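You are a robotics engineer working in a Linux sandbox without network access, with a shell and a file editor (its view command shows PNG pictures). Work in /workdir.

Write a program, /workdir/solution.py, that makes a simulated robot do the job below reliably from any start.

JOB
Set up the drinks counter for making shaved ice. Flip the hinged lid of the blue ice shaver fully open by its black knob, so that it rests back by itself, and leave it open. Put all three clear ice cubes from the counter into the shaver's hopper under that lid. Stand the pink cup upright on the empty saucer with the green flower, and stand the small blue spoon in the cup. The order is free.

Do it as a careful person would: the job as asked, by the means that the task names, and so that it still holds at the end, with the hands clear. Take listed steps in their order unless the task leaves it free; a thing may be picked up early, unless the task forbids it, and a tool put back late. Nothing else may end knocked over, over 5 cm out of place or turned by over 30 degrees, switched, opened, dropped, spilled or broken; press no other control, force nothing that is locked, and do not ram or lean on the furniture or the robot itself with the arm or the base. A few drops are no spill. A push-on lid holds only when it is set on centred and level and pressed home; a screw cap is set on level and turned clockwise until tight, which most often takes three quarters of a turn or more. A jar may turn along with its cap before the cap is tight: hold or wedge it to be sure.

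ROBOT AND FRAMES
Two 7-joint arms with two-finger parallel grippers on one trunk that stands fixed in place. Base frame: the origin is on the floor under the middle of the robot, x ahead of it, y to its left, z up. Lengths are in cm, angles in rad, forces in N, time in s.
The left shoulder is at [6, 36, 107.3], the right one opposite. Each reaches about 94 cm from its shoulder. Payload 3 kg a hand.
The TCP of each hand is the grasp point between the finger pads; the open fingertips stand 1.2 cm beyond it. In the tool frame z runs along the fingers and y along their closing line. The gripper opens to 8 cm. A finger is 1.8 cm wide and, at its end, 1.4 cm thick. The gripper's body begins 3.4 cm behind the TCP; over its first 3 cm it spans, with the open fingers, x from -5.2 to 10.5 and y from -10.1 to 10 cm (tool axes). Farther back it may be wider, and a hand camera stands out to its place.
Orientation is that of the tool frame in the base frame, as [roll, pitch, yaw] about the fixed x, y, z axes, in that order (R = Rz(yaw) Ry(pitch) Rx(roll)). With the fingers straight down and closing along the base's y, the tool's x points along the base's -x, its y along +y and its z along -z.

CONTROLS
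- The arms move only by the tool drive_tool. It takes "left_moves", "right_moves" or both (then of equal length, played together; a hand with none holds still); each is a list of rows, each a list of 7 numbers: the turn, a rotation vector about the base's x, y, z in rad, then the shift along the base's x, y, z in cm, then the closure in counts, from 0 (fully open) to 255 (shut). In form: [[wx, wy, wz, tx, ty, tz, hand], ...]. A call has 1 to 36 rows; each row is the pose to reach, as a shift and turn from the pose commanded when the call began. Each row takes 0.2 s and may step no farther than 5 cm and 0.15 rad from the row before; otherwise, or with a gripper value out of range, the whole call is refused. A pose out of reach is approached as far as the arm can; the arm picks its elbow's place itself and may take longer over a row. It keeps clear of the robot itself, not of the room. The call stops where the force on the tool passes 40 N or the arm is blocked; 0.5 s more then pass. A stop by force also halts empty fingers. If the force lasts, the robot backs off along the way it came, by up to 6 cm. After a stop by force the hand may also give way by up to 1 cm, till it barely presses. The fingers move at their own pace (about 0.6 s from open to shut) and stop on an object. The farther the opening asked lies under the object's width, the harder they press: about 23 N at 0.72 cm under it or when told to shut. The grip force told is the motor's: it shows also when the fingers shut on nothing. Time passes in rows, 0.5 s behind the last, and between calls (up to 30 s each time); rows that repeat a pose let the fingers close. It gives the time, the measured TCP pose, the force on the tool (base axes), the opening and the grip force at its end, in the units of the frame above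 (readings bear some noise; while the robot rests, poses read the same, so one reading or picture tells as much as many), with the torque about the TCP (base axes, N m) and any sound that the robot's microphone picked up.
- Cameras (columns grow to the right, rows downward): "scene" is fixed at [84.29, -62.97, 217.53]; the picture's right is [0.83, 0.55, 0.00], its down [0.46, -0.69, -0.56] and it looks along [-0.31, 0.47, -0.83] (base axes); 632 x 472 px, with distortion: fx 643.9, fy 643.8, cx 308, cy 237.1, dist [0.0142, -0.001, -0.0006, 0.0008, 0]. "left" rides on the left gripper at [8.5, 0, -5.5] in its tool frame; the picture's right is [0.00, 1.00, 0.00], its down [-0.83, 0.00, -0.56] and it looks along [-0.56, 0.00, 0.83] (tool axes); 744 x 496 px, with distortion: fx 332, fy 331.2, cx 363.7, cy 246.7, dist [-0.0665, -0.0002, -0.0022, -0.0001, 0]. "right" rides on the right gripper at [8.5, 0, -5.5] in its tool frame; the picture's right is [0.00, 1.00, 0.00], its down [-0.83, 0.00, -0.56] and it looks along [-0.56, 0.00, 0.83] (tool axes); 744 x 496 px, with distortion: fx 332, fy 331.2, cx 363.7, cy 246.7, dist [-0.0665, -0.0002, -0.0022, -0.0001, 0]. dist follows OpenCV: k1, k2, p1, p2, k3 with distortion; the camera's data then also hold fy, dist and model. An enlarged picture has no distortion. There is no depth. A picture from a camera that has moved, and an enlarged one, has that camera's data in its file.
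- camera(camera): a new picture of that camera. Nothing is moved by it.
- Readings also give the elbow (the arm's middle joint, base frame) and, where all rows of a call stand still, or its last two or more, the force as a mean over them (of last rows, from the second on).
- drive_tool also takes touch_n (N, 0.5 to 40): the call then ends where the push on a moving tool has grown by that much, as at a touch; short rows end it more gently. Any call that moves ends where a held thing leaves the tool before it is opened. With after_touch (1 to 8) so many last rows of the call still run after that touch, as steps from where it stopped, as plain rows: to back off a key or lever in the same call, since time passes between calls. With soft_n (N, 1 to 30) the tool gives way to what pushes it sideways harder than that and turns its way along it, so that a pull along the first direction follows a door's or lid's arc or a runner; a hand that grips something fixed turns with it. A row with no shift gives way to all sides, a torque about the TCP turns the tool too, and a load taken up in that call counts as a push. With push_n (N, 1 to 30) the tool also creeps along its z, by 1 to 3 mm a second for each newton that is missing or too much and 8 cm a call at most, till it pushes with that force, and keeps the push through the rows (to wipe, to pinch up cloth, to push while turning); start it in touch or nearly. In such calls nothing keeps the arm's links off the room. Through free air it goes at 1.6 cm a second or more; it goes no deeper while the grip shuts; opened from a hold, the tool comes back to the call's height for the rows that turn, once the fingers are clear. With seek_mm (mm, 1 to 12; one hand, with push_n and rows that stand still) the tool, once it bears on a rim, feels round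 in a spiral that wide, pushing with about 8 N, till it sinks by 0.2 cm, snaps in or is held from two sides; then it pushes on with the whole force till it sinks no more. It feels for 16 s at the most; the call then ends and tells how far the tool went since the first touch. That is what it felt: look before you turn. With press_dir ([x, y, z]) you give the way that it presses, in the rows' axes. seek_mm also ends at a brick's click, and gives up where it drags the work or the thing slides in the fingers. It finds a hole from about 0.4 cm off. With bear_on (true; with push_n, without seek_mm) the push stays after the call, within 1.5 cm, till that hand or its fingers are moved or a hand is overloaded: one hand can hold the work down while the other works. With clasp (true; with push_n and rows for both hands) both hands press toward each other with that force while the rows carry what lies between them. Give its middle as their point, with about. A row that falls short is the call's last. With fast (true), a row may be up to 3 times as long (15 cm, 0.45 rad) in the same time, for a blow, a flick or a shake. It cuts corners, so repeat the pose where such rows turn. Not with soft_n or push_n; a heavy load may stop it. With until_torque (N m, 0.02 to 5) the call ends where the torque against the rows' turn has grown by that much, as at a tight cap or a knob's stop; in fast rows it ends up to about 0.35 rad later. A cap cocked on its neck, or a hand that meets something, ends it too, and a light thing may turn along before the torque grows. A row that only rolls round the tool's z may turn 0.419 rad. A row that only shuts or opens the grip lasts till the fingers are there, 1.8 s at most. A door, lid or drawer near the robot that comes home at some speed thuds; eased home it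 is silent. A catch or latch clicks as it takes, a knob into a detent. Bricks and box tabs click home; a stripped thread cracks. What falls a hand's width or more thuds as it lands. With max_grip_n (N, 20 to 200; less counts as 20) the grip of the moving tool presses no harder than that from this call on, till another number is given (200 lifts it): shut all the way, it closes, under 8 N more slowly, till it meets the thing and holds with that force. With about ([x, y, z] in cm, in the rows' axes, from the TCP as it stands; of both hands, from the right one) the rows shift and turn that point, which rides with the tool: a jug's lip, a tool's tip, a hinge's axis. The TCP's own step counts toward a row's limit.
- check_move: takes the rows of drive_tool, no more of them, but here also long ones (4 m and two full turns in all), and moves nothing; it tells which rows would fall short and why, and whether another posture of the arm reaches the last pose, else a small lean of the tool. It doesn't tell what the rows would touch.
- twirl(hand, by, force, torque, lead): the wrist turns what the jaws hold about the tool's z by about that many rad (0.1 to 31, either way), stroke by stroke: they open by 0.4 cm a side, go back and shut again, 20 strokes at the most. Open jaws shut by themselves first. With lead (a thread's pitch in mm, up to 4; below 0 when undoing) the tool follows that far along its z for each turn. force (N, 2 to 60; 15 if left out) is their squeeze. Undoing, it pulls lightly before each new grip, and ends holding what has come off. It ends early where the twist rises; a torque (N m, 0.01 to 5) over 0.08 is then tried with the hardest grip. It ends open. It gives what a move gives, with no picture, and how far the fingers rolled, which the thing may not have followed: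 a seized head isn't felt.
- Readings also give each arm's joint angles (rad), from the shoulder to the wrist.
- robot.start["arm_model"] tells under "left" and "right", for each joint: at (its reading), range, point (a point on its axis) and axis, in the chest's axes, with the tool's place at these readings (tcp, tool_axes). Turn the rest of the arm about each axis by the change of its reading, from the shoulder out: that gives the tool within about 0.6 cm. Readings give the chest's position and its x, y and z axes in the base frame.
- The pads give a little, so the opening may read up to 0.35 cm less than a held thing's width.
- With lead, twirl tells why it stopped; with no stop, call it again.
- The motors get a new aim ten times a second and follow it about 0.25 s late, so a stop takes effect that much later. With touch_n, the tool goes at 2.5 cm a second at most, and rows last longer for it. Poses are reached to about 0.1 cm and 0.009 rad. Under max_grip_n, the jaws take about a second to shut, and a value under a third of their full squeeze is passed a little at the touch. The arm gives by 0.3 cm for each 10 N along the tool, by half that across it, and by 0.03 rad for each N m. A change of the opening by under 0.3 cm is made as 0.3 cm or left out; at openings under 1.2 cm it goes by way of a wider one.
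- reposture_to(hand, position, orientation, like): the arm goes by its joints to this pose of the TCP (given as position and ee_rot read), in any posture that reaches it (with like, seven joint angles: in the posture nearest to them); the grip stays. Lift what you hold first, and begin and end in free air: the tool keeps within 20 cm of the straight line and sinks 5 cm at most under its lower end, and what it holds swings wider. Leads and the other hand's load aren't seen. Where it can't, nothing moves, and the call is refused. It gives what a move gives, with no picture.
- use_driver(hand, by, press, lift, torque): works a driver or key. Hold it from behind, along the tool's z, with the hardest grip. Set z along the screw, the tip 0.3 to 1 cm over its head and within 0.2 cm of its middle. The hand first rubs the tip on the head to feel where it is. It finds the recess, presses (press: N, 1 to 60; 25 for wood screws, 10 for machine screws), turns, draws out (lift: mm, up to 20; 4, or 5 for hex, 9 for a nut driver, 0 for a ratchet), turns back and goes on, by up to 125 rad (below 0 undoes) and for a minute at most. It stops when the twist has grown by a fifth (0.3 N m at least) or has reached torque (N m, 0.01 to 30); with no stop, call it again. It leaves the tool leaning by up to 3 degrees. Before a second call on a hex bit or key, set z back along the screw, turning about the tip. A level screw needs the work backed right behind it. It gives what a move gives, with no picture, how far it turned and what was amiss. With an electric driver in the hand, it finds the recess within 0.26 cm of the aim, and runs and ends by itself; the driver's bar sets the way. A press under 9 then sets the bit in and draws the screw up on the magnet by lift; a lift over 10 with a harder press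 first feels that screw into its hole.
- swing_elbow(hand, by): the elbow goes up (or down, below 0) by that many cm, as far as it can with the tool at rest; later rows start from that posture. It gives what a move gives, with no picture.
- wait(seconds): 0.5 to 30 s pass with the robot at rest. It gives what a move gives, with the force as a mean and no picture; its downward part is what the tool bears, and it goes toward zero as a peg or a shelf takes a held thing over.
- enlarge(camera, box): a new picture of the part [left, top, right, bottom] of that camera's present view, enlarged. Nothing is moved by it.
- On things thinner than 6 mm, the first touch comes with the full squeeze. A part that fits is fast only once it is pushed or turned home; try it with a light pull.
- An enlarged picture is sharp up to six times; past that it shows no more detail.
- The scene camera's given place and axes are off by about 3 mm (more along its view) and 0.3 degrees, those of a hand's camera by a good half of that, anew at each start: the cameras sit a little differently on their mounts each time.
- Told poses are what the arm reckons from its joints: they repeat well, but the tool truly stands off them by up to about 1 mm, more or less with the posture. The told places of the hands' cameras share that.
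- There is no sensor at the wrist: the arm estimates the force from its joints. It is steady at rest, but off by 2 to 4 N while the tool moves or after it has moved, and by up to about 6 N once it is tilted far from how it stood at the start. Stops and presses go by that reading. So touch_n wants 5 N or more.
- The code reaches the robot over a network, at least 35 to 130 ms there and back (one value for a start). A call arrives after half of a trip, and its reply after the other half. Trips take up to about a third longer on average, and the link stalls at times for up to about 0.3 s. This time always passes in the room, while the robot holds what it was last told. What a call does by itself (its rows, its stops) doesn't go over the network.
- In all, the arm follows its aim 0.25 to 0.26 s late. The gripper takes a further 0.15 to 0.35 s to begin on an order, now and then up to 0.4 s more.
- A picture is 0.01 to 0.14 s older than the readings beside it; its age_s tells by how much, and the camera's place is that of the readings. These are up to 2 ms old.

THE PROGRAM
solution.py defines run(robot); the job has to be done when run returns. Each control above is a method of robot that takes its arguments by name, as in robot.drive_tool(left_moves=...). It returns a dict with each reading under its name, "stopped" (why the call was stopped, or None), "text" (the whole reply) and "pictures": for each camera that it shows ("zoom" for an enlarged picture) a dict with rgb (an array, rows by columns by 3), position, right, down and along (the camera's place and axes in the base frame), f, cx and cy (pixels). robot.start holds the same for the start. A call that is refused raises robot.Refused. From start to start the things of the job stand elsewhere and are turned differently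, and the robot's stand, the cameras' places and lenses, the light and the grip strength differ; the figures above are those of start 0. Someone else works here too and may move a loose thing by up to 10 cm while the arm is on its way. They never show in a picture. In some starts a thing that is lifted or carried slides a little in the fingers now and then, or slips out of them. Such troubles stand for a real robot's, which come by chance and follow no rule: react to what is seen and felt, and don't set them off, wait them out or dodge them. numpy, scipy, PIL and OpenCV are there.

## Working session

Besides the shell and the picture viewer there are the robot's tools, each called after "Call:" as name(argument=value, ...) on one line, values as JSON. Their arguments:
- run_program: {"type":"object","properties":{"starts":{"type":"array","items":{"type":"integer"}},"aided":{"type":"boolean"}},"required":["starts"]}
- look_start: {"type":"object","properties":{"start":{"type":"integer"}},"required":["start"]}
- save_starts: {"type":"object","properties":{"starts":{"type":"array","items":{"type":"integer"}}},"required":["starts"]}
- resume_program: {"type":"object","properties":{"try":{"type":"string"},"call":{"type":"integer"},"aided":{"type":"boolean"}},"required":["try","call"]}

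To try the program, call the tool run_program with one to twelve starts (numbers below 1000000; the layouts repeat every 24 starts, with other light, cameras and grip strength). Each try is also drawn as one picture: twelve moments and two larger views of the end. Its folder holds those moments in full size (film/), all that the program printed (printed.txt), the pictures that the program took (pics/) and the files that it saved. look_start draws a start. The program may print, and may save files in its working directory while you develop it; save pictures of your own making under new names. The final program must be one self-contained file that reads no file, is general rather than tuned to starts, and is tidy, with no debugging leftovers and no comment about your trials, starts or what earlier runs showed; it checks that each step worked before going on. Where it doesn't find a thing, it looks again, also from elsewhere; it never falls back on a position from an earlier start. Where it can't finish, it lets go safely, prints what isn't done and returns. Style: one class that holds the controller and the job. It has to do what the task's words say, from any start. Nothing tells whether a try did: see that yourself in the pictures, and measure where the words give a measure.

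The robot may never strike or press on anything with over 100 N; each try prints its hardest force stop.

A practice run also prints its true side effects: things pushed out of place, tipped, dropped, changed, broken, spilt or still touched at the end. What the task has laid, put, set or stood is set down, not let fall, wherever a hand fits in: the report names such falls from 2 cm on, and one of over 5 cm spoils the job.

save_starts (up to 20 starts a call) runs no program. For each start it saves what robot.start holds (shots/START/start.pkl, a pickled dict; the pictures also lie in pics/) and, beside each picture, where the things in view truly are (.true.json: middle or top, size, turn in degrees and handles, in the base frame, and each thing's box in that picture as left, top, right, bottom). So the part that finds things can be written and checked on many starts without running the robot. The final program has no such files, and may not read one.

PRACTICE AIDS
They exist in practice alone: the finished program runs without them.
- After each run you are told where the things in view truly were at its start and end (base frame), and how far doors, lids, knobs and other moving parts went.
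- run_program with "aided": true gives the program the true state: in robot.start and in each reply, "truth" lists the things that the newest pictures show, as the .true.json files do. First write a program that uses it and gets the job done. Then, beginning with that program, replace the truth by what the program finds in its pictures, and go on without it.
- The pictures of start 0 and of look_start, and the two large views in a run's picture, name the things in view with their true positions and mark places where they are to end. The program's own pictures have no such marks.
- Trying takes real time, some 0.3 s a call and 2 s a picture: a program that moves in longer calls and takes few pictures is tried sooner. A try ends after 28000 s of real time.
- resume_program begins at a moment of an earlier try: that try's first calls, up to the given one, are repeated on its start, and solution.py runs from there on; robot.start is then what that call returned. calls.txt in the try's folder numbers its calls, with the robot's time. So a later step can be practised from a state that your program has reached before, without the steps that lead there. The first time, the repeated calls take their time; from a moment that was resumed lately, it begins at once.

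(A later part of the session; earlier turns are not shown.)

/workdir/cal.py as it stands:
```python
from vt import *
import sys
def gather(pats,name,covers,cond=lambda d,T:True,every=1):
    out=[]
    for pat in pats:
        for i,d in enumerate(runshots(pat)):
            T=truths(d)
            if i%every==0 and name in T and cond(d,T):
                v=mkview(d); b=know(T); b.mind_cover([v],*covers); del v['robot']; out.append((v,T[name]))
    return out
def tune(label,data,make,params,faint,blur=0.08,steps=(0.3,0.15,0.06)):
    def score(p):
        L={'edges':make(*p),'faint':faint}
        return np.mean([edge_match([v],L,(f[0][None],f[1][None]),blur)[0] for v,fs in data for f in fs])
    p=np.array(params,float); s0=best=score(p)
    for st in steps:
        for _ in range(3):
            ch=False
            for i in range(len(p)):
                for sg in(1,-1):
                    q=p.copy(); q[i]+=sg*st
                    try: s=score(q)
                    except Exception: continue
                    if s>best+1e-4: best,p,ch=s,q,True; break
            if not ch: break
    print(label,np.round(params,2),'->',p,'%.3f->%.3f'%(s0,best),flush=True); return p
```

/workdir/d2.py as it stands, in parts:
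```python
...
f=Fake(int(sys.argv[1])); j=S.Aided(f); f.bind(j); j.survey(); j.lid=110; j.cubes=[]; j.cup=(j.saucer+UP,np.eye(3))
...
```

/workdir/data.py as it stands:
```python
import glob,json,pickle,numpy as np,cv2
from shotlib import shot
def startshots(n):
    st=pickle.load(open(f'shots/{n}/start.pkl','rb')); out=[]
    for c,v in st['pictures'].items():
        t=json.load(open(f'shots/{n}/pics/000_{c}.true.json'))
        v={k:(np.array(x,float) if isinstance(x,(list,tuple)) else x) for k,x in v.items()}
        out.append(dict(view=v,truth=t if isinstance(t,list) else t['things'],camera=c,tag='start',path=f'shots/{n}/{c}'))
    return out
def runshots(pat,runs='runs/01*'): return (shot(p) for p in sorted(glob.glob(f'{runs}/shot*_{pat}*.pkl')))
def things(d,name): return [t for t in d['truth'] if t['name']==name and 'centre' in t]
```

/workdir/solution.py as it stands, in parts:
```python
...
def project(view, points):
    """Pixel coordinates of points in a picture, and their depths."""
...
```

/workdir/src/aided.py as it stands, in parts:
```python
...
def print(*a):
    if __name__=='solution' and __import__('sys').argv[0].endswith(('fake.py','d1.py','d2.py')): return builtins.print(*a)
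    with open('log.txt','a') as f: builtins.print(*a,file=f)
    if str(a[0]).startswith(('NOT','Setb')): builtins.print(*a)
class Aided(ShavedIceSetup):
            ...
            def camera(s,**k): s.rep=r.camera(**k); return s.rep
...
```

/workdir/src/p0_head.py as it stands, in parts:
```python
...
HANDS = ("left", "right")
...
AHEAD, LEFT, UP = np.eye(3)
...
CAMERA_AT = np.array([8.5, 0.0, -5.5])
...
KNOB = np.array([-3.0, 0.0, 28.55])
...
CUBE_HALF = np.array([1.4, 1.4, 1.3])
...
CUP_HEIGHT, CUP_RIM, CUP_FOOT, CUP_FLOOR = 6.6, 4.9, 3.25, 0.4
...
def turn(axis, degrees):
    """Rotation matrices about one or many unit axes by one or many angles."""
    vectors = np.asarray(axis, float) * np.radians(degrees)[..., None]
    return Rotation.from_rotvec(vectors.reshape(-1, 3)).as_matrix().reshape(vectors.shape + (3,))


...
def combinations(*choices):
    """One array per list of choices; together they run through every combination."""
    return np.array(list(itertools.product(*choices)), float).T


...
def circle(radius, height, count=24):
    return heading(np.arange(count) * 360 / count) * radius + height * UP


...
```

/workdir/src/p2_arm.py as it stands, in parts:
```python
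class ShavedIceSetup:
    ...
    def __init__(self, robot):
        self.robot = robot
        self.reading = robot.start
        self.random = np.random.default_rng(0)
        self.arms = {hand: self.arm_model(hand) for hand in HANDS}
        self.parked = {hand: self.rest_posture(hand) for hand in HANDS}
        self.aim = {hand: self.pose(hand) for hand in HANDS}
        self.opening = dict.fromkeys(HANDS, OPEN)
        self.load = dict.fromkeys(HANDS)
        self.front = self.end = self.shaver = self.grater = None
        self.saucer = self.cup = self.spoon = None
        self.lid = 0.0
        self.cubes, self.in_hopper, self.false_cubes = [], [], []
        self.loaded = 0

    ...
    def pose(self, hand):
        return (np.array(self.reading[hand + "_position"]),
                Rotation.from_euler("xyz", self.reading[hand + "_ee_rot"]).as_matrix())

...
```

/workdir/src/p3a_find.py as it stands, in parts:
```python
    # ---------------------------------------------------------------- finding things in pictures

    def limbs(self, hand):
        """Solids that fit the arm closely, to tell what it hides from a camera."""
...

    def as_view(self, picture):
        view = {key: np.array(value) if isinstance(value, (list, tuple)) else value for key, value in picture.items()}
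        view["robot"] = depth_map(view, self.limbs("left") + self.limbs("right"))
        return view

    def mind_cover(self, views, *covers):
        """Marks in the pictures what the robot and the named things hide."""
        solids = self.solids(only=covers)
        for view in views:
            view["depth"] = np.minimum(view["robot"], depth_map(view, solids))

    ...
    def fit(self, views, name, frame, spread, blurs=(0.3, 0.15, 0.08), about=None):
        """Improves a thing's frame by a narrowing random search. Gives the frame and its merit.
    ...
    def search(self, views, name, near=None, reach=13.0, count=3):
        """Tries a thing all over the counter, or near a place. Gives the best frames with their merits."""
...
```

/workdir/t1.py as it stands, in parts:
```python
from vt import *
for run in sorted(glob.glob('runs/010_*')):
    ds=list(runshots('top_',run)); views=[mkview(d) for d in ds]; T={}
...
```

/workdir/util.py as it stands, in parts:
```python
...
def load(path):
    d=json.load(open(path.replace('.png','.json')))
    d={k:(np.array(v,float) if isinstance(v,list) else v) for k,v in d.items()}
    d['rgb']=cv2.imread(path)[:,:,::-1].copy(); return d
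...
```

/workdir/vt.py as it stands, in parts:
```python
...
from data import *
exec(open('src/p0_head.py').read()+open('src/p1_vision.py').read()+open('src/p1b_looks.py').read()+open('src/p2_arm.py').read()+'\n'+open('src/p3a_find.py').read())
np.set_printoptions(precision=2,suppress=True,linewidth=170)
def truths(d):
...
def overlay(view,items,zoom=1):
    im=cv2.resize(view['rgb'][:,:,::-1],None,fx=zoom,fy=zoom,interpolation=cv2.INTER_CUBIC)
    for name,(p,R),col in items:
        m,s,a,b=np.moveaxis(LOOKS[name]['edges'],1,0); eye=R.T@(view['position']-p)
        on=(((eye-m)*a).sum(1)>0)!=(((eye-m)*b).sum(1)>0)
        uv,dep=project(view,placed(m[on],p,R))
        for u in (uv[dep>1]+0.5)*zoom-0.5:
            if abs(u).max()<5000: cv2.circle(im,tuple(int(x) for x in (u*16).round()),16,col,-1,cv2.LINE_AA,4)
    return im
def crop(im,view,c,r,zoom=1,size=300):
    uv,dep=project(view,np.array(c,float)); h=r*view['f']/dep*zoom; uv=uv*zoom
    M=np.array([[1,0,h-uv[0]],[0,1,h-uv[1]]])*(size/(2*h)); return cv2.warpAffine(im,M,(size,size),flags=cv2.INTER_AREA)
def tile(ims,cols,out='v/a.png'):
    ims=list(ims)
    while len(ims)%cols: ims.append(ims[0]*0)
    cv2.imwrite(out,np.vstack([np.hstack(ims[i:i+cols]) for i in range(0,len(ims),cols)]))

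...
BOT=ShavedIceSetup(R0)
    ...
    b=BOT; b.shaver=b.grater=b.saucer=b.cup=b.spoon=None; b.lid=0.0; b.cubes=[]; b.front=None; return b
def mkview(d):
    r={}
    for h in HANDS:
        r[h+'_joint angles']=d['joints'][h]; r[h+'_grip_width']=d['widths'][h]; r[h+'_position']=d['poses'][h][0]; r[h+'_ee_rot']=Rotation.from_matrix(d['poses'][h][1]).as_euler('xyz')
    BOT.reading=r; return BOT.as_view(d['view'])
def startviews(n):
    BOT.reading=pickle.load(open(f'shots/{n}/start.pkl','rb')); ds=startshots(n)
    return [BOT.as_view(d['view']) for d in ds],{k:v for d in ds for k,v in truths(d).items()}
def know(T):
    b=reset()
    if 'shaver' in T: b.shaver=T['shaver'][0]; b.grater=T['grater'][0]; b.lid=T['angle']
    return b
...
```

View /workdir/v/a.png

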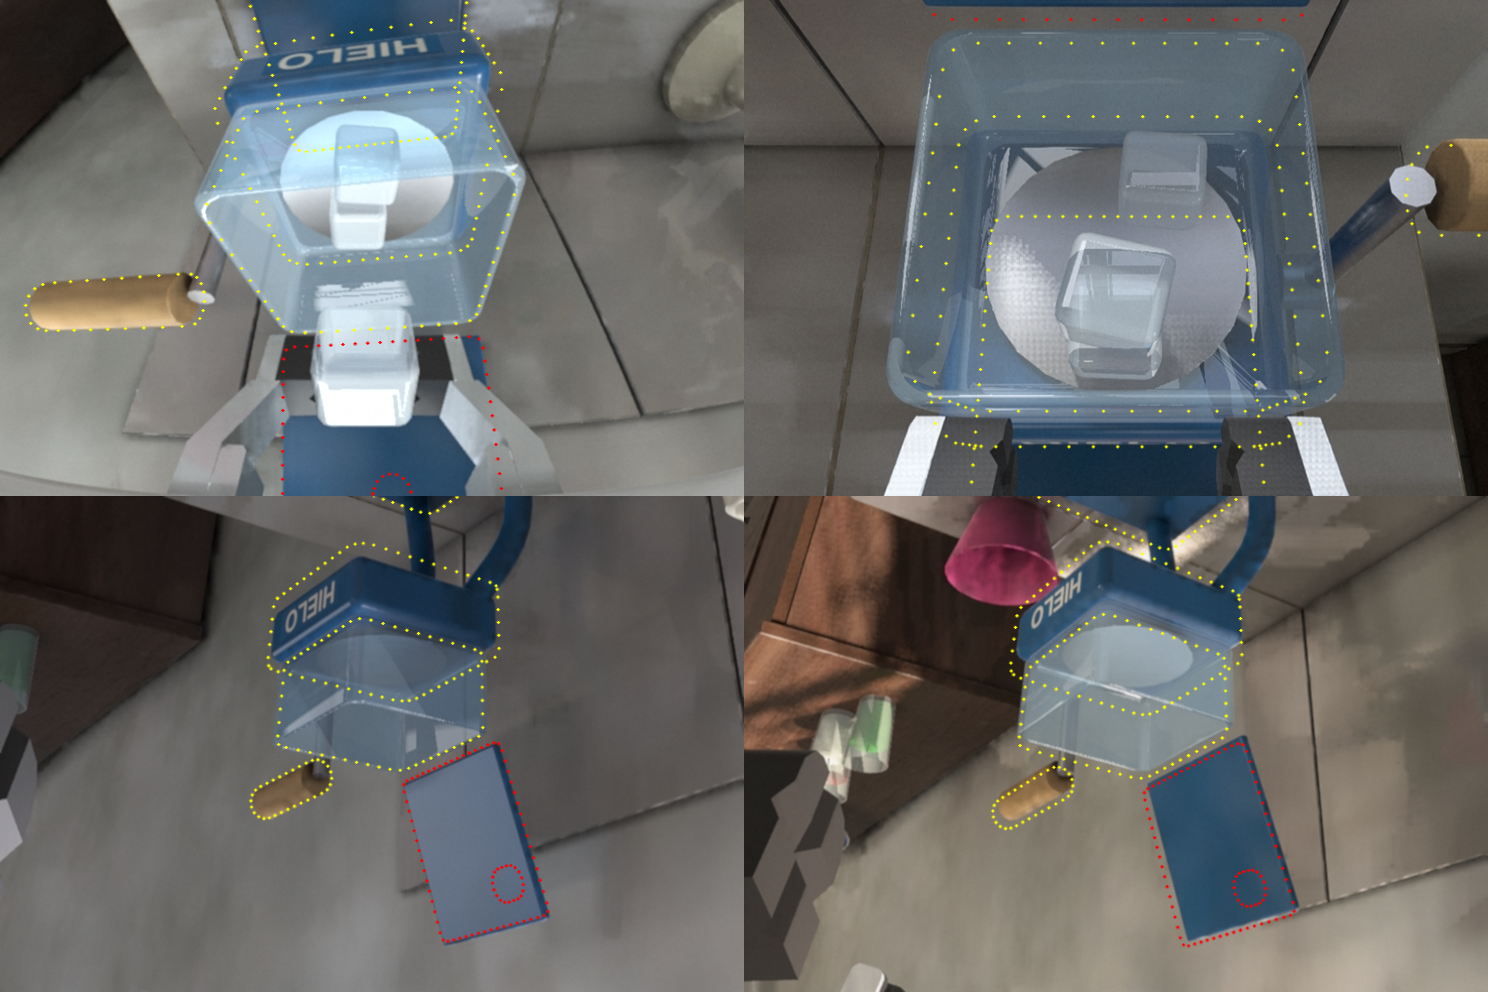

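```bash
cd /workdir && python3 - <<'E'
s=open('src/p1_vision.py').read()
i=s.index('def slab'); j=s.index('def roller')
s=s[:i]+'''def block(low, high, bevel=0.0):
    """Corners of a block with bevelled edges."""
    middle, half = np.add(high, low) / 2, np.subtract(high, low) / 2
    signs = combinations(*[(-1, 1)] * 3).T
    return np.concatenate([middle + signs * (half - bevel * (1 - axis)) for axis in np.eye(3)[:3 if bevel else 1]])


'''+s[j:]
open('src/p1_vision.py','w').write(s)
E
cat > src/p1b_looks.py <<'E'
# Paints: hue, its spread, and the least saturation.
PAINTS = {"pink": (340, 14, 0.3), "teal": (208, 12, 0.15), "navy": (222, 10, 0.25), "green": (125, 45, 0.15),
          "orange": (12, 16, 0.15), "wood": (33, 8, 0.28)}
# How things look: their edges and the faintest that count; spots that show a paint, and the weight of the paint.
# For a search, the height of a thing's frame over its foot, the step of the grid and the turns that are tried.
LOOKS = {
    "cube": {"edges": outline(block(-CUBE_HALF, CUBE_HALF, 0.22), step=0.85), "faint": (0.04, 0.03),
             "paint": {"ice": np.r_[[np.zeros(3)], circle(1.0, 0, 8)]}, "by_paint": 0.25,
             "height": CUBE_HALF[2], "grid": 0.4, "yaws": np.arange(0, 90, 15)},
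    "cup": {"edges": outline(np.r_[circle(4.97, 6.5), circle(CUP_FOOT, 0)], step=1.2), "faint": (1.0, 0.2),
            "paint": {"pink": np.r_[[3 * UP], circle(4.2, 5.8, 12), circle(2.9, 1.0, 8)]}, "by_paint": 0.5,
            "height": 0.0, "grid": 1.0, "yaws": [0]},
    "saucer": {"edges": np.r_[drawn(circle(7.9, 1.9, 36)), drawn(circle(8.35, 1.9, 36)), drawn(circle(4.7, 1.0))],
               "faint": (0.3, 0.1), "paint": {"green": circle(2.6, 1.0, 18), "orange": circle(8.1, 1.95, 36)},
               "by_paint": 0.5, "height": 0.0, "grid": 0.6, "yaws": [0]},
    "spoon": {"edges": outline(np.array([[x, side * y, z] for x, y in ((-7, 0.5), (3, 0.22)) for side in (-1, 1) for z in (-0.2, 0)]),
                               np.r_[circle(1, 0.15, 16), circle(0.5, -0.2, 16)] * [2, 1.4, 1] + 5.1 * AHEAD),
              "faint": (1.0, 0.2), "by_paint": 0.5,
              "paint": {"navy": np.r_[circle(0.8, 0, 6) + 5 * AHEAD, np.linspace(-6.5 * AHEAD, 6.5 * AHEAD, 14)]},
              "height": 0.2, "grid": 0.6, "yaws": np.arange(0, 360, 5)},
    "shaver": {"edges": outline(block([-10, -9, 0], [10, 9, 1.4], 0.3), block([-6, -6, 16], [6, 6, 20], 0.4),
                                block([-5.5, -5.5, 20], [5.5, 5.5, 26], 0.3), roller([0, -8.4, 26.5], [0, -16, 26.5], 1.2), step=1.0),
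               "faint": (0.15, 0.1), "by_paint": 0.3,
               "paint": {"teal": np.r_[[18 * UP], block([-8, -7, 1], [8, 7, 1.4]), block([-5, -5, 17], [5, 5, 19])],
                         "wood": np.linspace([0, -9, 26.5], [0, -15.5, 26.5], 6)},
               "height": 0.0, "grid": 1.2, "yaws": np.arange(-40, 41, 8)},
    "lid": {"edges": outline(block([-5.3, -5.45, 26.2], [5.5, 5.45, 26.6]), roller(KNOB - 0.4 * UP, KNOB + 0.3 * UP, 1.05)),
            "faint": (0.15, 0.1), "paint": {"teal": block([-4.4, -4.4, 26.2], [4.4, 4.4, 26.5])}, "by_paint": 0.2},
    "grater": {"edges": outline(roller([0, 0, 0], [0, 0, 1], 7), roller([-9.8, 0, 15.5], [3, 0, 15.5], 4.3),
                                block([-7.35, -3.45, 19], [-0.55, 3.45, 25.5]), roller([5.5, 0, 23], [11.8, 0, 23], 1.2), step=1.0),
               "faint": (0.15, 0.1), "paint": {"wood": np.linspace([8.5, 0, 23], [11, 0, 23], 3)}, "by_paint": 0.15,
               "height": 0.0, "grid": 1.0, "yaws": np.arange(-40, 41, 8)},
}


E
cat >> cal.py <<'E'
def align(D,name,spread=(0.15,0.15,0.15,0,0,0)):
    out=[];E=[]
    for v,fs in D:
        g=[BOT.fit([v],name,f,spread,(0.15,0.08))[0] for f in fs]; out.append((v,g)); E+=[a[0]-b[0] for a,b in zip(g,fs)]
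    E=np.array(E); print(name,'offset mean',E.mean(0),'sd',E.std(0),flush=True); return out
E
cat > c1.py <<'E'
from cal import *
D=gather(['shaver_','knobclose','overhopper','shavertop','shaverfar','hopper_'],'shaver',[],every=3)
F=(0.15,0.1); D=align(D,'shaver'); st=(0.15,0.06)
tune('base',D,lambda a,b,c,d,e:outline(block([-a,-b,c],[a,b,d],abs(e)),step=1.5),[10,9,0,1.4,0.3],F,steps=st)
tune('head',D,lambda a,b,c,d,e:outline(block([-a,-b,c],[a,b,d],abs(e)),step=1.5),[6,6,16,20,0.4],F,steps=st)
tune('hopper',D,lambda a,c,d,e:outline(block([-a,-a,c],[a,a,d],abs(e)),step=1.5),[5.5,20,26,0.3],F,steps=st)
tune('rim',D,lambda a,d:drawn(np.concatenate([np.linspace([a,-a,d],[a,a,d],8,endpoint=False)@turn(UP,k*90.).T for k in range(4)])),[5.3,26],F,steps=st)
tune('disc',D,lambda r,z:drawn(circle(r,z)),[4.6,20.4],F,steps=st)
tune('handle',D,lambda x,a,b,z,r:outline(roller([x,a,z],[x,b,z],r),step=1.5),[0,-8.4,-16,26.5,1.2],F,steps=st)
E
cat > c2.py <<'E'
from cal import *
F=(0.15,0.1); st=(0.1,0.05)
D=gather(['shaver_','knobclose','overhopper','shavertop','shaverfar'],'lid',[],every=3); D=align(D,'lid',(0.1,0.1,0.1,0,0,0))
tune('plate',D,lambda a,b,c,d,e:outline(block([a,-b,c],[e,b,d]),step=1.5),[-5.3,5.45,26.2,26.6,5.5],F,steps=st)
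D=align(gather(['cupclose','top_'],'cup',['shaver','lid']),'cup',(.15,.15,0,0,0,0))
tune('cup',D,lambda a,b,c,d:outline(np.r_[circle(a,b),circle(c,d)],step=1.2),[4.97,6.5,3.25,0],(1,0.2),steps=st)
D=align(gather(['spoonclose'],'spoon',['shaver','lid']),'spoon',(.15,.15,0,0,0,1))
tune('shandle',D,lambda a,b,d,e,f:outline(np.array([[x,side*y,z] for x,y in((a,b),(3,d)) for side in(-1,1) for z in(e,f)])),[-7,.5,.22,-.2,.0],(1,.2),0.05,(0.1,0.05))
tune('bowl',D,lambda a,b,c,d:outline(np.r_[circle(1,0,16)*[a,b,0]+[c,0,d],circle(.5,0,16)*[a,b,0]+[c,0,-0.2]]),[2,1.4,5.1,.15],(1,.2),0.05,(0.1,0.05))
D=align(gather(['cupheld','spoonheld_','cupdone','top_'],'saucer',['shaver','lid','grater'],every=2),'saucer',(.15,.15,0,0,0,0))
for r,z in((7.9,1.9),(8.35,1.9),(4.7,1.0),(4.3,1.0)): tune('ring',D,lambda r,z:drawn(circle(r,z,36)),[r,z],(0.3,0.1),0.05,(0.1,0.05))
D=gather(['cubeclose','cubezoom'],'cube',['shaver','lid','grater'],every=2)
D=[(v,[f for f in fs if f[0][2]<92 and np.abs(project(v,f[0])[0]-[372,220]).max()<130]) for v,fs in D]
D=align(D,'cube',(.15,.15,0,0,0,1))
tune('cube',D,lambda a,b,c:outline(block([-a,-a,-b],[a,a,b],abs(c)),step=.85),[1.4,1.3,.22],(0.04,0.03),0.06,(0.06,0.03))
E
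export OMP_NUM_THREADS=1; (python3 c1.py > c1.out 2>&1 &  python3 c2.py > c2.out 2>&1; wait); cat c1.out c2.out
```

```text
shaver offset mean [ 0.08 -0.05 -0.11] sd [0.21 0.2  0.21]
base [10.   9.   0.   1.4  0.3] -> [10.    9.    0.    1.25  0.36] 0.192->0.226
head [ 6.   6.  16.  20.   0.4] -> [ 6.    5.91 16.06 19.91  0.4 ] 0.242->0.271
hopper [ 5.5 20.  26.   0.3] -> [ 5.5  19.94 26.    0.3 ] 0.356->0.363
rim [ 5.3 26. ] -> [ 5.36 25.94] 0.239->0.254
disc [ 4.6 20.4] -> [ 4.6 20.4] 0.193->0.193
handle [  0.   -8.4 -16.   26.5   1.2] -> [  0.   -8.4 -16.   26.5   1.2] 0.502->0.502
lid offset mean [-0.04 -0.    0.03] sd [0.19 0.15 0.18]
plate [-5.3   5.45 26.2  26.6   5.5 ] -> [-5.3   5.45 26.2  26.6   5.5 ] 0.725->0.725
cup offset mean [0.01 0.01 0.  ] sd [0.17 0.19 0.  ]
cup [4.97 6.5  3.25 0.  ] -> [4.97 6.5  3.25 0.  ] 0.605->0.605
spoon offset mean [-0.01 -0.01  0.  ] sd [0.15 0.16 0.  ]
shandle [-7.    0.5   0.22 -0.2   0.  ] -> [-7.    0.5   0.22 -0.2   0.  ] 0.630->0.630
bowl [2.   1.4  5.1  0.15] -> [2.05 1.4  5.1  0.1 ] 0.485->0.517
saucer offset mean [-0.04  0.03  0.  ] sd [0.22 0.28 0.  ]
ring [7.9 1.9] -> [7.9 2.1] 0.423->0.454
ring [8.35 1.9 ] -> [8.4  1.85] 0.420->0.459
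ring [4.7 1. ] -> [4.7  1.15] 0.205->0.215
ring [4.3 1. ] -> [4.5 1. ] 0.109->0.241
cube offset mean [0.06 0.01 0.  ] sd [0.16 0.14 0.  ]
cube [1.4  1.3  0.22] -> [1.4  1.27 0.25] 0.669->0.710
```

```bash
cd /workdir && python3 - <<'E'
from vt import *
# fingers rectified on the plane tool x = 0.9, averaged over all start pictures
acc=[];S=60
for n in range(24):
    st=pickle.load(open(f'shots/{n}/start.pkl','rb')); BOT.reading=st
    for h in HANDS:
        v=BOT.as_view(st['pictures'][h]); tool=BOT.pose(h)
        if n<2: print(tool[1].T@(v['position']-tool[0]),v['f'],v['cx'],v['cy'],st[h+'_grip_width'])
        y,z=np.meshgrid(np.arange(-9,9,1/S),np.arange(2,-4,-1/S))
        P=np.stack([0*y+0.9,y,z],-1)@tool[1].T+tool[0]; uv=project(v,P)[0].astype(np.float32)
        acc.append(cv2.remap(v['rgb'],uv[...,0],uv[...,1],cv2.INTER_CUBIC)[:,:,::-1])
ims=[acc[0],acc[9],np.mean(acc,0).astype(np.uint8)]
for im in ims[:2]:
    for y in range(-9,10): cv2.line(im,((y+9)*S,0),((y+9)*S,8),(0,255,255)); cv2.putText(im,str(y),((y+9)*S,20),0,.4,(0,255,255))
    for z in range(-3,2): cv2.line(im,(9*S-60,(2-z)*S),(9*S+60,(2-z)*S),(0,255,255)); cv2.putText(im,str(z),(9*S,(2-z)*S),0,.4,(0,255,255))
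cv2.imwrite('v/a.png',np.vstack(ims))
E
```

```text
[ 8.49  0.03 -5.53] 332.0 363.7 246.7 8.01
[ 8.55 -0.02 -5.49] 332.0 363.7 246.7 8.01
[ 8.49 -0.02 -5.53] 332.0 363.7 246.7 8.0
[ 8.52  0.03 -5.48] 332.0 363.7 246.7 8.0Traceback (most recent call last):
  File "<stdin>", line 14, in <module>
cv2.error: OpenCV(4.12.0) :-1: error: (-5:Bad argument) in function 'line'
> Overload resolution failed:
>  - Layout of the output array img is incompatible with cv::Mat
>  - Expected Ptr<cv::UMat> for argument 'img'
```

View /workdir/v/a.png

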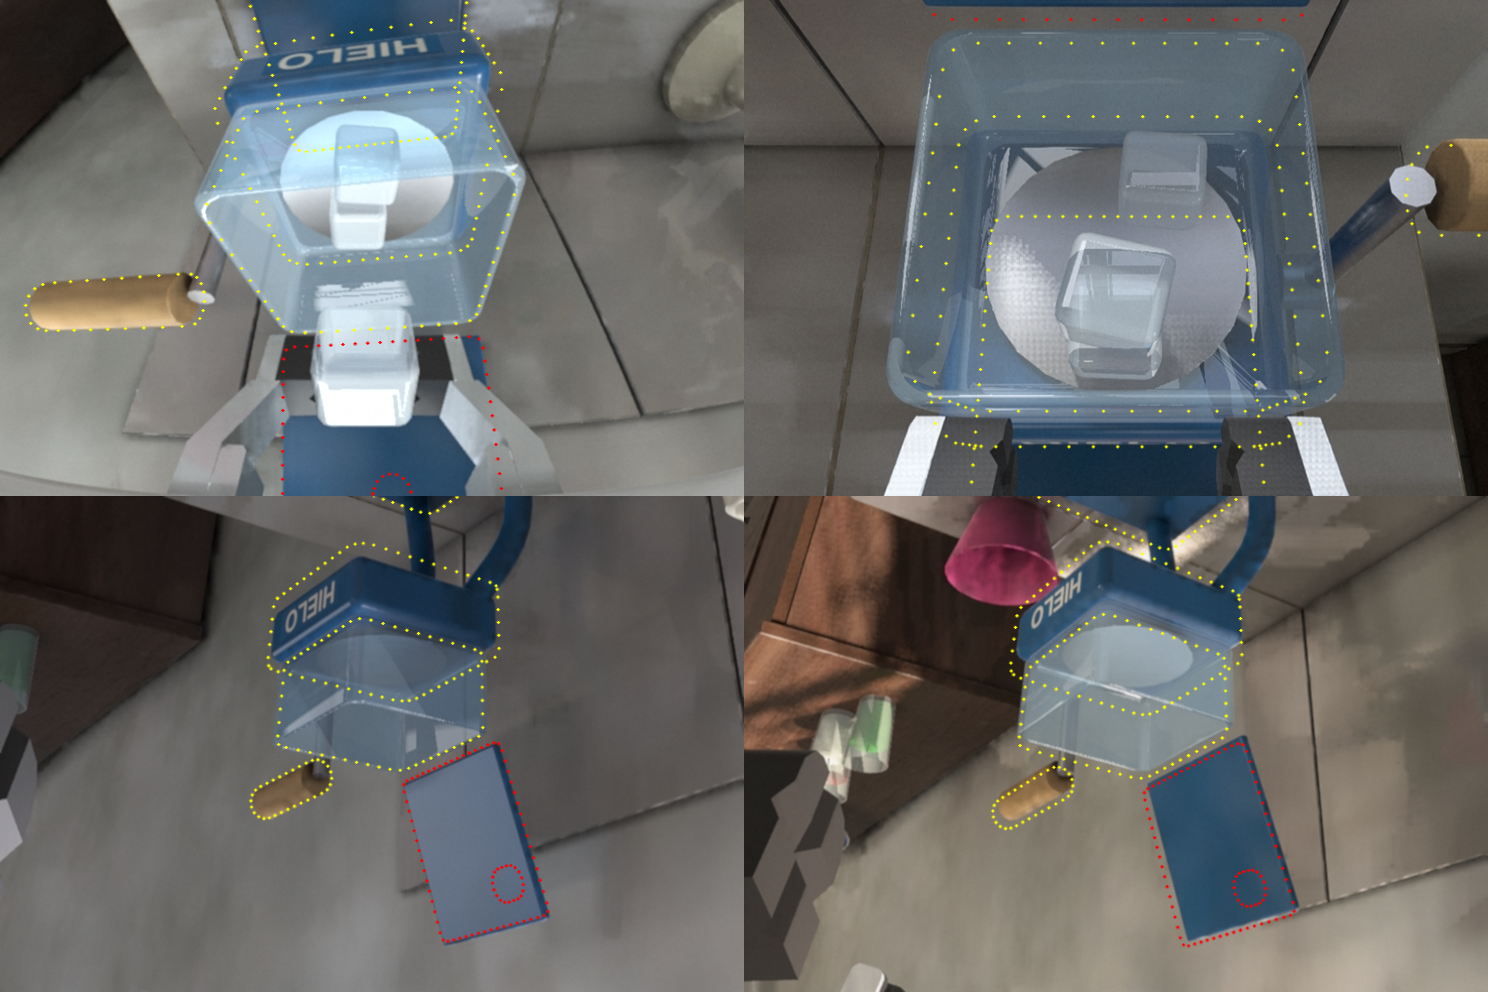

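```bash
cd /workdir && rm -f v/a.png && python3 - <<'E'
from vt import *
acc=[];S=60
for n in range(24):
    st=pickle.load(open(f'shots/{n}/start.pkl','rb')); BOT.reading=st
    for h in HANDS:
        v=BOT.as_view(st['pictures'][h]); tool=BOT.pose(h)
        y,z=np.meshgrid(np.arange(-9,9,1/S),np.arange(2,-4,-1/S))
        P=np.stack([0*y+0.9,y,z],-1)@tool[1].T+tool[0]; uv=project(v,P)[0].astype(np.float32)
        acc.append(cv2.remap(v['rgb'],uv[...,0],uv[...,1],cv2.INTER_CUBIC)[:,:,::-1].copy())
ims=[acc[9],np.mean(acc,0).astype(np.uint8)]
for im in ims[:2]:
    for y in range(-9,10): cv2.line(im,((y+9)*S,0),((y+9)*S,8),(0,255,255)); cv2.putText(im,str(y),((y+9)*S,20),0,.4,(0,255,255))
    for z in range(-3,2): cv2.line(im,(9*S-60,(2-z)*S),(9*S+60,(2-z)*S),(0,255,255)); cv2.putText(im,str(z),(9*S,(2-z)*S),0,.4,(0,255,255))
cv2.imwrite('v/a.png',np.vstack(ims))
E
```

```text
(no output)
```

View /workdir/v/a.png

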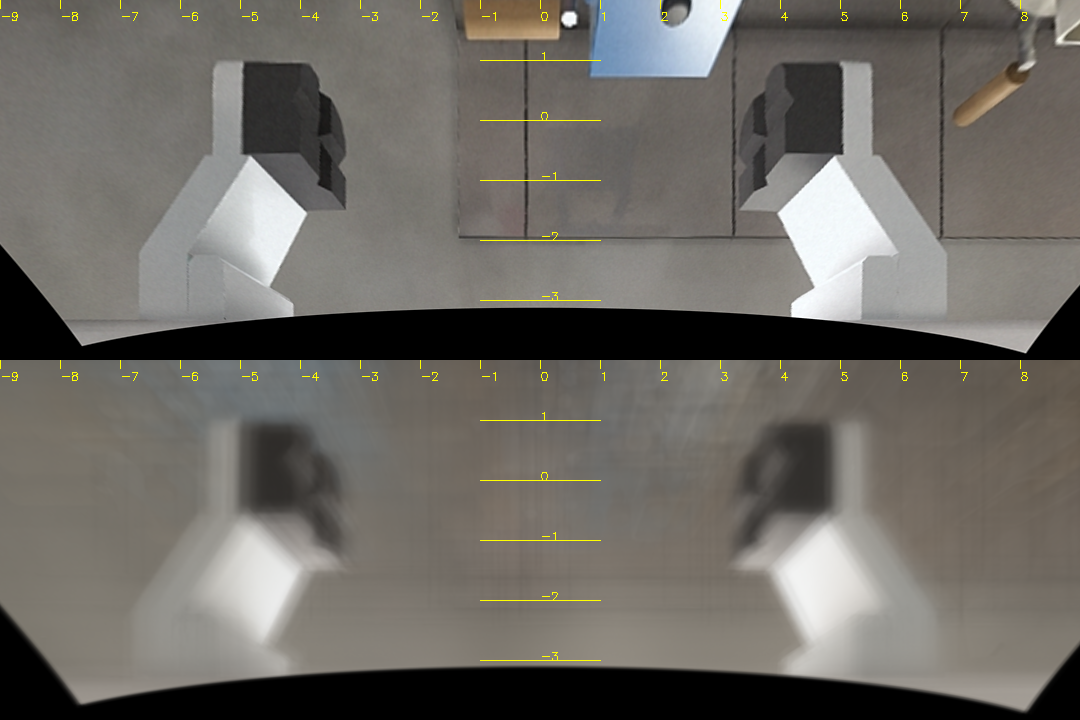

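```bash
cd /workdir && python3 - <<'E'
s=open('src/p1_vision.py').read()
i=s.index('def drawn'); j=s.index('def block')
s=s[:i]+'''def drawn(*lines, step=0.7):
    """Pieces of lines that show from all sides; a line is given by its corners."""
    return np.array([piece for line in lines for start, end in zip(line, line[1:]) for piece in pieces(start, end, (UP, -UP), step)])


def ring(radius, height):
    return circle(radius, height, 36)[np.arange(-1, 36)]


'''+s[j:]
i=s.index('def outline'); j=s.index('def drawn')
s=s[:i]+'''def pieces(start, end, normals, step):
    """Cuts an edge into pieces: the middle and span of each, and the normals of the two faces that meet in it."""
    count = int(np.ceil(np.linalg.norm(end - start) / step))
    return [[start + (i + 0.5) / count * (end - start), (end - start) / count, *normals] for i in range(count)]


def outline(*bodies, step=0.7):
    """Pieces of the edges of convex bodies, which are given by their corners."""
    edges = []
    for corners in bodies:
        hull = ConvexHull(corners)
        for face, corner in np.argwhere(hull.neighbors > np.arange(len(hull.neighbors))[:, None]):
            normals = hull.equations[[face, hull.neighbors[face, corner]], :3]
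            if normals[0] @ normals[1] < 0.9999:
                edges += pieces(*corners[np.delete(hull.simplices[face], corner)], normals, step)
    return np.array(edges)


'''+s[j:]
open('src/p1_vision.py','w').write(s)
s=open('src/p1b_looks.py').read()
s=s.replace('np.r_[drawn(circle(7.9, 1.9, 36)), drawn(circle(8.35, 1.9, 36)), drawn(circle(4.7, 1.0))]','drawn(ring(7.9, 2.05), ring(8.4, 1.9), ring(4.5, 1.05), step=1.5)')
s=s.replace('block(-CUBE_HALF, CUBE_HALF, 0.22)','block(-CUBE_HALF, CUBE_HALF, 0.25)').replace('[10, 9, 1.4], 0.3)','[10, 9, 1.3], 0.35)')
s=s.replace('LOOKS = {\n','''LOOKS = {
    "fingers": {"edges": drawn(*[np.array([[0.9, side * y, z] for y, z in line]) for line in FINGER_LINES for side in (-1, 1)], step=0.3),
                "faint": (0.15, 0.3), "paint": {}, "by_paint": 0.0},
''')
s='''# Edges (y, z) of a fully open finger on the side that faces the hand's camera.
FINGER_LINES = [[(4.0, 1.0), (5.45, 1.0), (5.45, -0.5)], [(4.95, 1.0), (4.95, -0.5), (4.05, -0.5)],
                [(5.6, -0.55), (6.7, -2.15), (6.7, -3.0)], [(5.85, -2.2), (4.85, -0.55), (3.9, -1.5), (4.5, -2.7)]]
'''+s
open('src/p1b_looks.py','w').write(s)
E
cat > c3.py <<'E'
from cal import *
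D=[]
for n in range(24):
    st=pickle.load(open(f'shots/{n}/start.pkl','rb')); BOT.reading=st
    for h in HANDS:
        v=BOT.as_view(st['pictures'][h]); v['depth']=v['robot']*0+999; D.append((v,BOT.pose(h)))
mk=lambda L:drawn(*[np.array([[0.9, side * y, z] for y, z in line]) for line in L for side in (-1, 1)], step=0.3)
L=[np.array(l) for l in FINGER_LINES]; sizes=np.cumsum([len(l) for l in L])[:-1]
for it in range(2):
    LOOKS['fingers']['edges']=mk(L)
    F=[BOT.fit([v],'fingers',f,(0.2,0.2,0.2,0,0,0),(0.2,0.1,0.05,0.03),about=f) for v,f in D]
    E=np.array([f[1].T@(g[0]-f[0]) for (v,f),(g,m) in zip(D,F)]); print(E.mean(0),E.std(0),np.abs(E).max(0),np.sort([m for g,m in F])[::6])
    DD=[(v,[(g[0]-f[1]@E.mean(0),g[1])]) for (v,f),(g,m) in zip(D,F)]
    # shift the model with the mean, then tune its corners
    P=np.concatenate(L); eye=CAMERA_AT; Q=np.c_[np.full(len(P),0.9),P]+E.mean(0); Q=eye+(Q-eye)*((0.9-eye[0])/(Q[:,:1]-eye[0])); P=Q[:,1:]
    p=tune('f',DD[::2],lambda *p:mk(np.split(np.reshape(p,(-1,2)),sizes)),P.ravel(),(0.15,0.3),0.03,(0.03,))
    L=np.split(p.reshape(-1,2),sizes)
print([[tuple(np.round(q,2).tolist()) for q in l] for l in L])
E
python3 c3.py 2>&1 | grep -v "^f \|^ "
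```

```text
[-0.03 -0.03  0.  ] [0.12 0.13 0.14] [0.39 0.32 0.33] [0.44 0.5  0.51 0.53 0.55 0.56 0.57 0.59]
[-0.01 -0.03  0.01] [0.12 0.13 0.14] [0.35 0.32 0.36] [0.48 0.52 0.55 0.56 0.58 0.59 0.6  0.62]
[[(4.05, 0.95), (5.43, 0.98), (5.43, -0.48)], [(4.93, 0.95), (4.96, -0.54), (3.95, -0.51)], [(5.58, -0.56), (6.64, -2.15), (6.64, -2.82)], [(5.86, -2.14), (4.8, -0.56), (3.89, -1.54), (4.49, -2.73)]]
```

```bash
cd /workdir && python3 - <<'E'
s=open('src/p1b_looks.py').read()
i=s.index('FINGER_LINES = '); j=s.index('# Paints')
s=s[:i]+'''FINGER_LINES = [[(4.05, 0.96), (5.43, 0.97), (5.43, -0.48)], [(4.94, 0.95), (4.95, -0.53), (3.95, -0.52)],
                [(5.58, -0.56), (6.64, -2.15), (6.64, -2.8)], [(5.86, -2.14), (4.8, -0.56), (3.89, -1.54), (4.49, -2.73)]]
'''+s[j:]
open('src/p1b_looks.py','w').write(s)
s=open('src/p3a_find.py').read()
i=s.index('    def as_view'); j=s.index('    def mind_cover')
s=s[:i]+'''    def as_view(self, picture, camera):
        """A picture that was just taken, with its camera's place corrected and with what the robot hides in it."""
        view = {key: np.array(value) if isinstance(value, (list, tuple)) else value for key, value in picture.items()}
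        if camera in HANDS:
            view["position"] = view["position"] + self.pose(camera)[1] @ self.mount[camera]
        view["robot"] = depth_map(view, self.limbs("left") + self.limbs("right"))
        return view

    def check_mount(self, hand, view):
        """Measures, on the open fingers, how far the hand's camera sits off its told place."""
        tool, unhidden = self.pose(hand), dict(view, depth=np.full_like(view["robot"], 999))
        seen, merit = self.fit([unhidden], "fingers", tool, [0.2, 0.2, 0.2, 0, 0, 0], (0.2, 0.1, 0.05, 0.03), tool)
        if merit > 0.35:
            self.mount[hand] += (tool[0] - seen[0]) @ tool[1]

'''+s[j:]
open('src/p3a_find.py','w').write(s)
s=open('src/p2_arm.py').read()
s=s.replace('''        self.load = dict.fromkeys(HANDS)
''','''        self.load = dict.fromkeys(HANDS)
        self.mount = {hand: np.zeros(3) for hand in HANDS}
''')
open('src/p2_arm.py','w').write(s)
s=open('vt.py').read()
s=s.replace("def mkview(d):\n","MOUNT={}\ndef mkview(d,cal=True):\n    run=d['path'].rsplit('/',1)[0]\n    if cal and run not in MOUNT:\n        BOT.mount={h:np.zeros(3) for h in HANDS}\n        for h in HANDS: BOT.check_mount(h,mkview(next(runshots('top_'+h,run)),False))\n        MOUNT[run]=BOT.mount\n    if cal: BOT.mount=MOUNT[run]\n")
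s=s.replace("BOT.as_view(d['view'])\ndef","BOT.as_view(d['view'],d['camera'])\ndef").replace("[BOT.as_view(d['view']) for d in ds]","[BOT.as_view(d['view'],d['camera']) for d in ds]")
open('vt.py','w').write(s)
E
cat > c1.py <<'E'
from cal import *
for pat,name,cov,sp in (('overhopper','shaver',[],(.2,.2,0,0,0,0)),('knobclose','lid',[],(.2,.2,0,0,0,0)),('cupclose','cup',['shaver'],(.2,.2,0,0,0,0)),('spoonclose','spoon',['shaver'],(.2,.2,0,0,0,1)),('cupheld_','saucer',['shaver','grater'],(.2,.2,0,0,0,0)),('top_','saucer',['shaver','grater'],(.2,.2,0,0,0,0)),('shaver_','shaver',[],(.2,.2,0,0,0,0)),('shaverfar','shaver',[],(.2,.2,0,0,0,0))):
    print(pat,end=' '); align(gather([pat],name,cov),name,sp)
E
python3 c1.py
```

```text
overhopper shaver offset mean [ 0.03 -0.03  0.  ] sd [0.1  0.12 0.  ]
knobclose lid offset mean [-0.06 -0.03  0.  ] sd [0.21 0.06 0.  ]
cupclose cup offset mean [-0.04 -0.01  0.  ] sd [0.08 0.07 0.  ]
spoonclose spoon offset mean [-0.   -0.01  0.  ] sd [0.11 0.09 0.  ]
cupheld_ saucer offset mean [-0.14 -0.02  0.  ] sd [0.14 0.14 0.  ]
top_ saucer offset mean [ 0.14 -0.02  0.  ] sd [0.16 0.14 0.  ]
shaver_ shaver offset mean [0.01 0.02 0.  ] sd [0.15 0.08 0.  ]
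shaverfar shaver offset mean [-0.02 -0.08  0.  ] sd [0.32 0.26 0.  ]
```

```bash
cd /workdir && cat > t2.py <<'E'
from vt import *
import sys
for run in sorted(glob.glob('runs/010_*'))[int(sys.argv[1])::2]:
    T={}; C=[]
    for d in runshots('',run):
        t=truths(d)
        for k,v in t.items(): T.setdefault(k,v)
        C+=[c for c in t.get('cube',[]) if c[0][2]<92 and all(np.linalg.norm(c[0]-k[0])>1 for k in C)]
        if d['tag']=='shavertop': break
    for pats in (['top_'],['top_','topzoom']):
        views=[mkview(d) for p in pats for d in runshots(p,run)]
        b=know(T); b.cup=T['cup'][0]; b.saucer=T['saucer'][0][0]; t=time.process_time()
        b.mind_cover(views,'shaver','legs','hopper','lid','grater','cup'); F=b.search(views,'cube',count=8)
        out=''
        for f,m in F:
            k=[c for c in C if np.linalg.norm(c[0]-f[0])<1]
            e=edge_match(views,LOOKS['cube'],(f[0][None],f[1][None]),0.06)[0]; p=paint_match(views,LOOKS['cube']['paint'],(f[0][None],f[1][None]))[0]
            out+=(' [%.2f %.1f]'if k else ' %.2f,%.1f')%(e,p)
        print(run[-2:],len(C),out,'%.1fs'%(time.process_time()-t),flush=True)
E
export OMP_NUM_THREADS=1; (python3 t2.py 0 > c1.out 2>&1 &  python3 t2.py 1 > c2.out 2>&1; wait); cat c1.out c2.out
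```

```text
25 4  [0.77 1.0] [0.77 1.0] [0.64 0.7] 0.44,0.9 0.40,0.6 0.31,0.8 0.29,0.9 0.32,0.8 0.5s
25 4  [0.77 1.0] [0.71 1.0] [0.62 0.8] 0.46,0.9 0.33,0.8 0.26,0.8 0.23,0.9 0.22,0.9 0.9s
28 3  [0.77 1.0] [0.52 1.0] [0.47 1.0] 0.35,1.0 0.34,1.0 0.36,0.9 0.30,1.0 0.27,1.0 0.5s
28 3  [0.75 1.0] [0.52 0.9] [0.48 0.9] 0.34,0.9 0.31,0.9 0.29,0.9 0.32,0.8 0.29,0.9 0.9s
32 3  [0.83 1.0] [0.78 1.0] [0.71 1.0] 0.32,0.9 0.28,1.0 0.33,0.8 0.27,1.0 0.30,0.8 0.5s
32 3  [0.84 1.0] [0.75 1.0] [0.71 1.0] 0.49,0.7 0.34,0.8 0.28,0.9 0.25,1.0 0.24,1.0 1.0s
39 3  [0.72 1.0] [0.68 1.0] [0.52 1.0] 0.35,1.0 0.36,0.9 0.38,0.6 0.30,0.8 0.32,0.4 0.5s
39 3  [0.63 1.0] [0.61 0.9] [0.47 0.9] 0.32,0.9 0.32,0.8 0.25,0.8 0.22,0.9 0.22,0.9 0.9s
41 3  [0.60 1.0] [0.61 1.0] [0.58 1.0] 0.52,0.9 0.38,0.9 0.32,1.0 0.30,1.0 0.31,0.9 0.5s
41 3  [0.63 1.0] [0.60 1.0] [0.57 1.0] 0.43,0.7 0.32,0.9 0.34,0.8 0.23,1.0 0.24,0.9 0.9s
45 3  [0.51 1.0] [0.47 1.0] [0.40 1.0] 0.40,1.0 0.35,1.0 0.32,0.9 0.46,0.4 0.26,0.9 0.5s
45 3  [0.48 1.0] [0.48 0.9] [0.41 1.0] 0.36,0.9 0.29,0.8 0.40,0.4 0.24,0.9 0.22,0.9 0.9s
27 3  [0.55 1.0] [0.44 1.0] [0.41 1.0] 0.46,0.8 0.36,0.8 0.29,0.9 0.27,0.9 0.31,0.4 0.5s
27 3  [0.52 1.0] [0.44 1.0] [0.41 1.0] 0.46,0.7 0.34,0.9 0.28,0.8 0.22,0.9 0.24,0.9 1.0s
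29 3  [0.46 1.0] [0.38 1.0] 0.38,1.0 0.38,1.0 [0.37 1.0] 0.42,0.8 0.35,1.0 0.32,0.9 0.5s
29 3  [0.47 0.9] [0.41 1.0] 0.40,0.9 [0.37 0.9] 0.34,0.9 0.33,0.9 0.28,0.8 0.25,0.8 1.0s
38 3  [0.79 1.0] [0.70 1.0] 0.51,0.9 0.42,0.9 0.52,0.5 0.37,0.9 0.36,0.9 0.40,0.6 0.5s
38 3  [0.82 1.0] [0.81 0.9] [0.70 1.0] 0.55,0.5 0.36,0.9 0.26,1.0 0.26,0.8 0.30,0.5 1.0s
40 3  [0.72 1.0] [0.72 1.0] [0.58 1.0] 0.38,1.0 0.32,1.0 0.27,0.9 0.28,0.2 0.23,0.1 0.5s
40 3  [0.62 1.0] [0.60 1.0] [0.54 1.0] 0.34,0.8 0.30,0.9 0.30,0.9 0.34,0.7 0.21,0.9 0.9s
44 3  [0.52 1.0] [0.44 1.0] [0.43 1.0] 0.44,0.9 0.42,1.0 0.42,0.9 0.39,0.9 0.34,0.9 0.5s
44 3  [0.51 1.0] [0.50 0.9] [0.47 1.0] 0.43,0.8 0.41,0.9 0.37,0.9 0.34,0.7 0.25,0.8 1.0s
46 3  [0.79 1.0] [0.60 1.0] [0.57 1.0] 0.39,1.0 0.38,0.9 0.34,1.0 0.36,0.9 0.30,1.0 0.5s
46 3  [0.77 1.0] [0.55 1.0] [0.51 1.0] 0.35,0.9 0.34,0.8 0.30,0.8 0.32,0.8 0.25,0.9 1.0s
```

```bash
cd /workdir && cat > t3.py <<'E'
from vt import *
import sys
ims=[]; ALL=[]
for run in sorted(glob.glob('runs/010_*')):
    T={}; C=[]
    for d in runshots('',run):
        t=truths(d)
        for k,v in t.items(): T.setdefault(k,v)
        C+=[c for c in t.get('cube',[]) if c[0][2]<92 and all(np.linalg.norm(c[0]-k[0])>1 for k in C)]
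        if d['tag']=='shavertop': break
    views=[mkview(d) for p in ['top_','topzoom'] for d in runshots(p,run)]
    b=know(T); b.cup=T['cup'][0]; b.saucer=T['saucer'][0][0]
    b.mind_cover(views,'shaver','legs','hopper','lid','grater','cup'); F=b.search(views,'cube',count=8)
    for f,m in F:
        k=[c for c in C if np.linalg.norm(c[0]-f[0])<1]
        ALL.append((run,f,bool(k),m))
        if (not k and m>0.49) or (k and m<0.57):
            def vis(v):
                uv,dep=project(v,f[0][None]); return (look_up(v['depth'],uv)[0]>dep[0]-1.2)*v['f']/dep[0]
            v=max(views,key=vis); im=crop(overlay(v,[('cube',f,(0,255,0) if k else (0,0,255))],2),v,f[0],4.5,2,150)
            cv2.putText(im,'%s %.2f %d,%d'%(run[-2:],m,*f[0][:2]),(2,12),0,.4,(0,255,255)); ims.append(im)
tile(ims,8); pickle.dump(ALL,open('v/cands.pkl','wb'))
E
rm -f v/a.png; python3 t3.py
```

```text
(no output)
```

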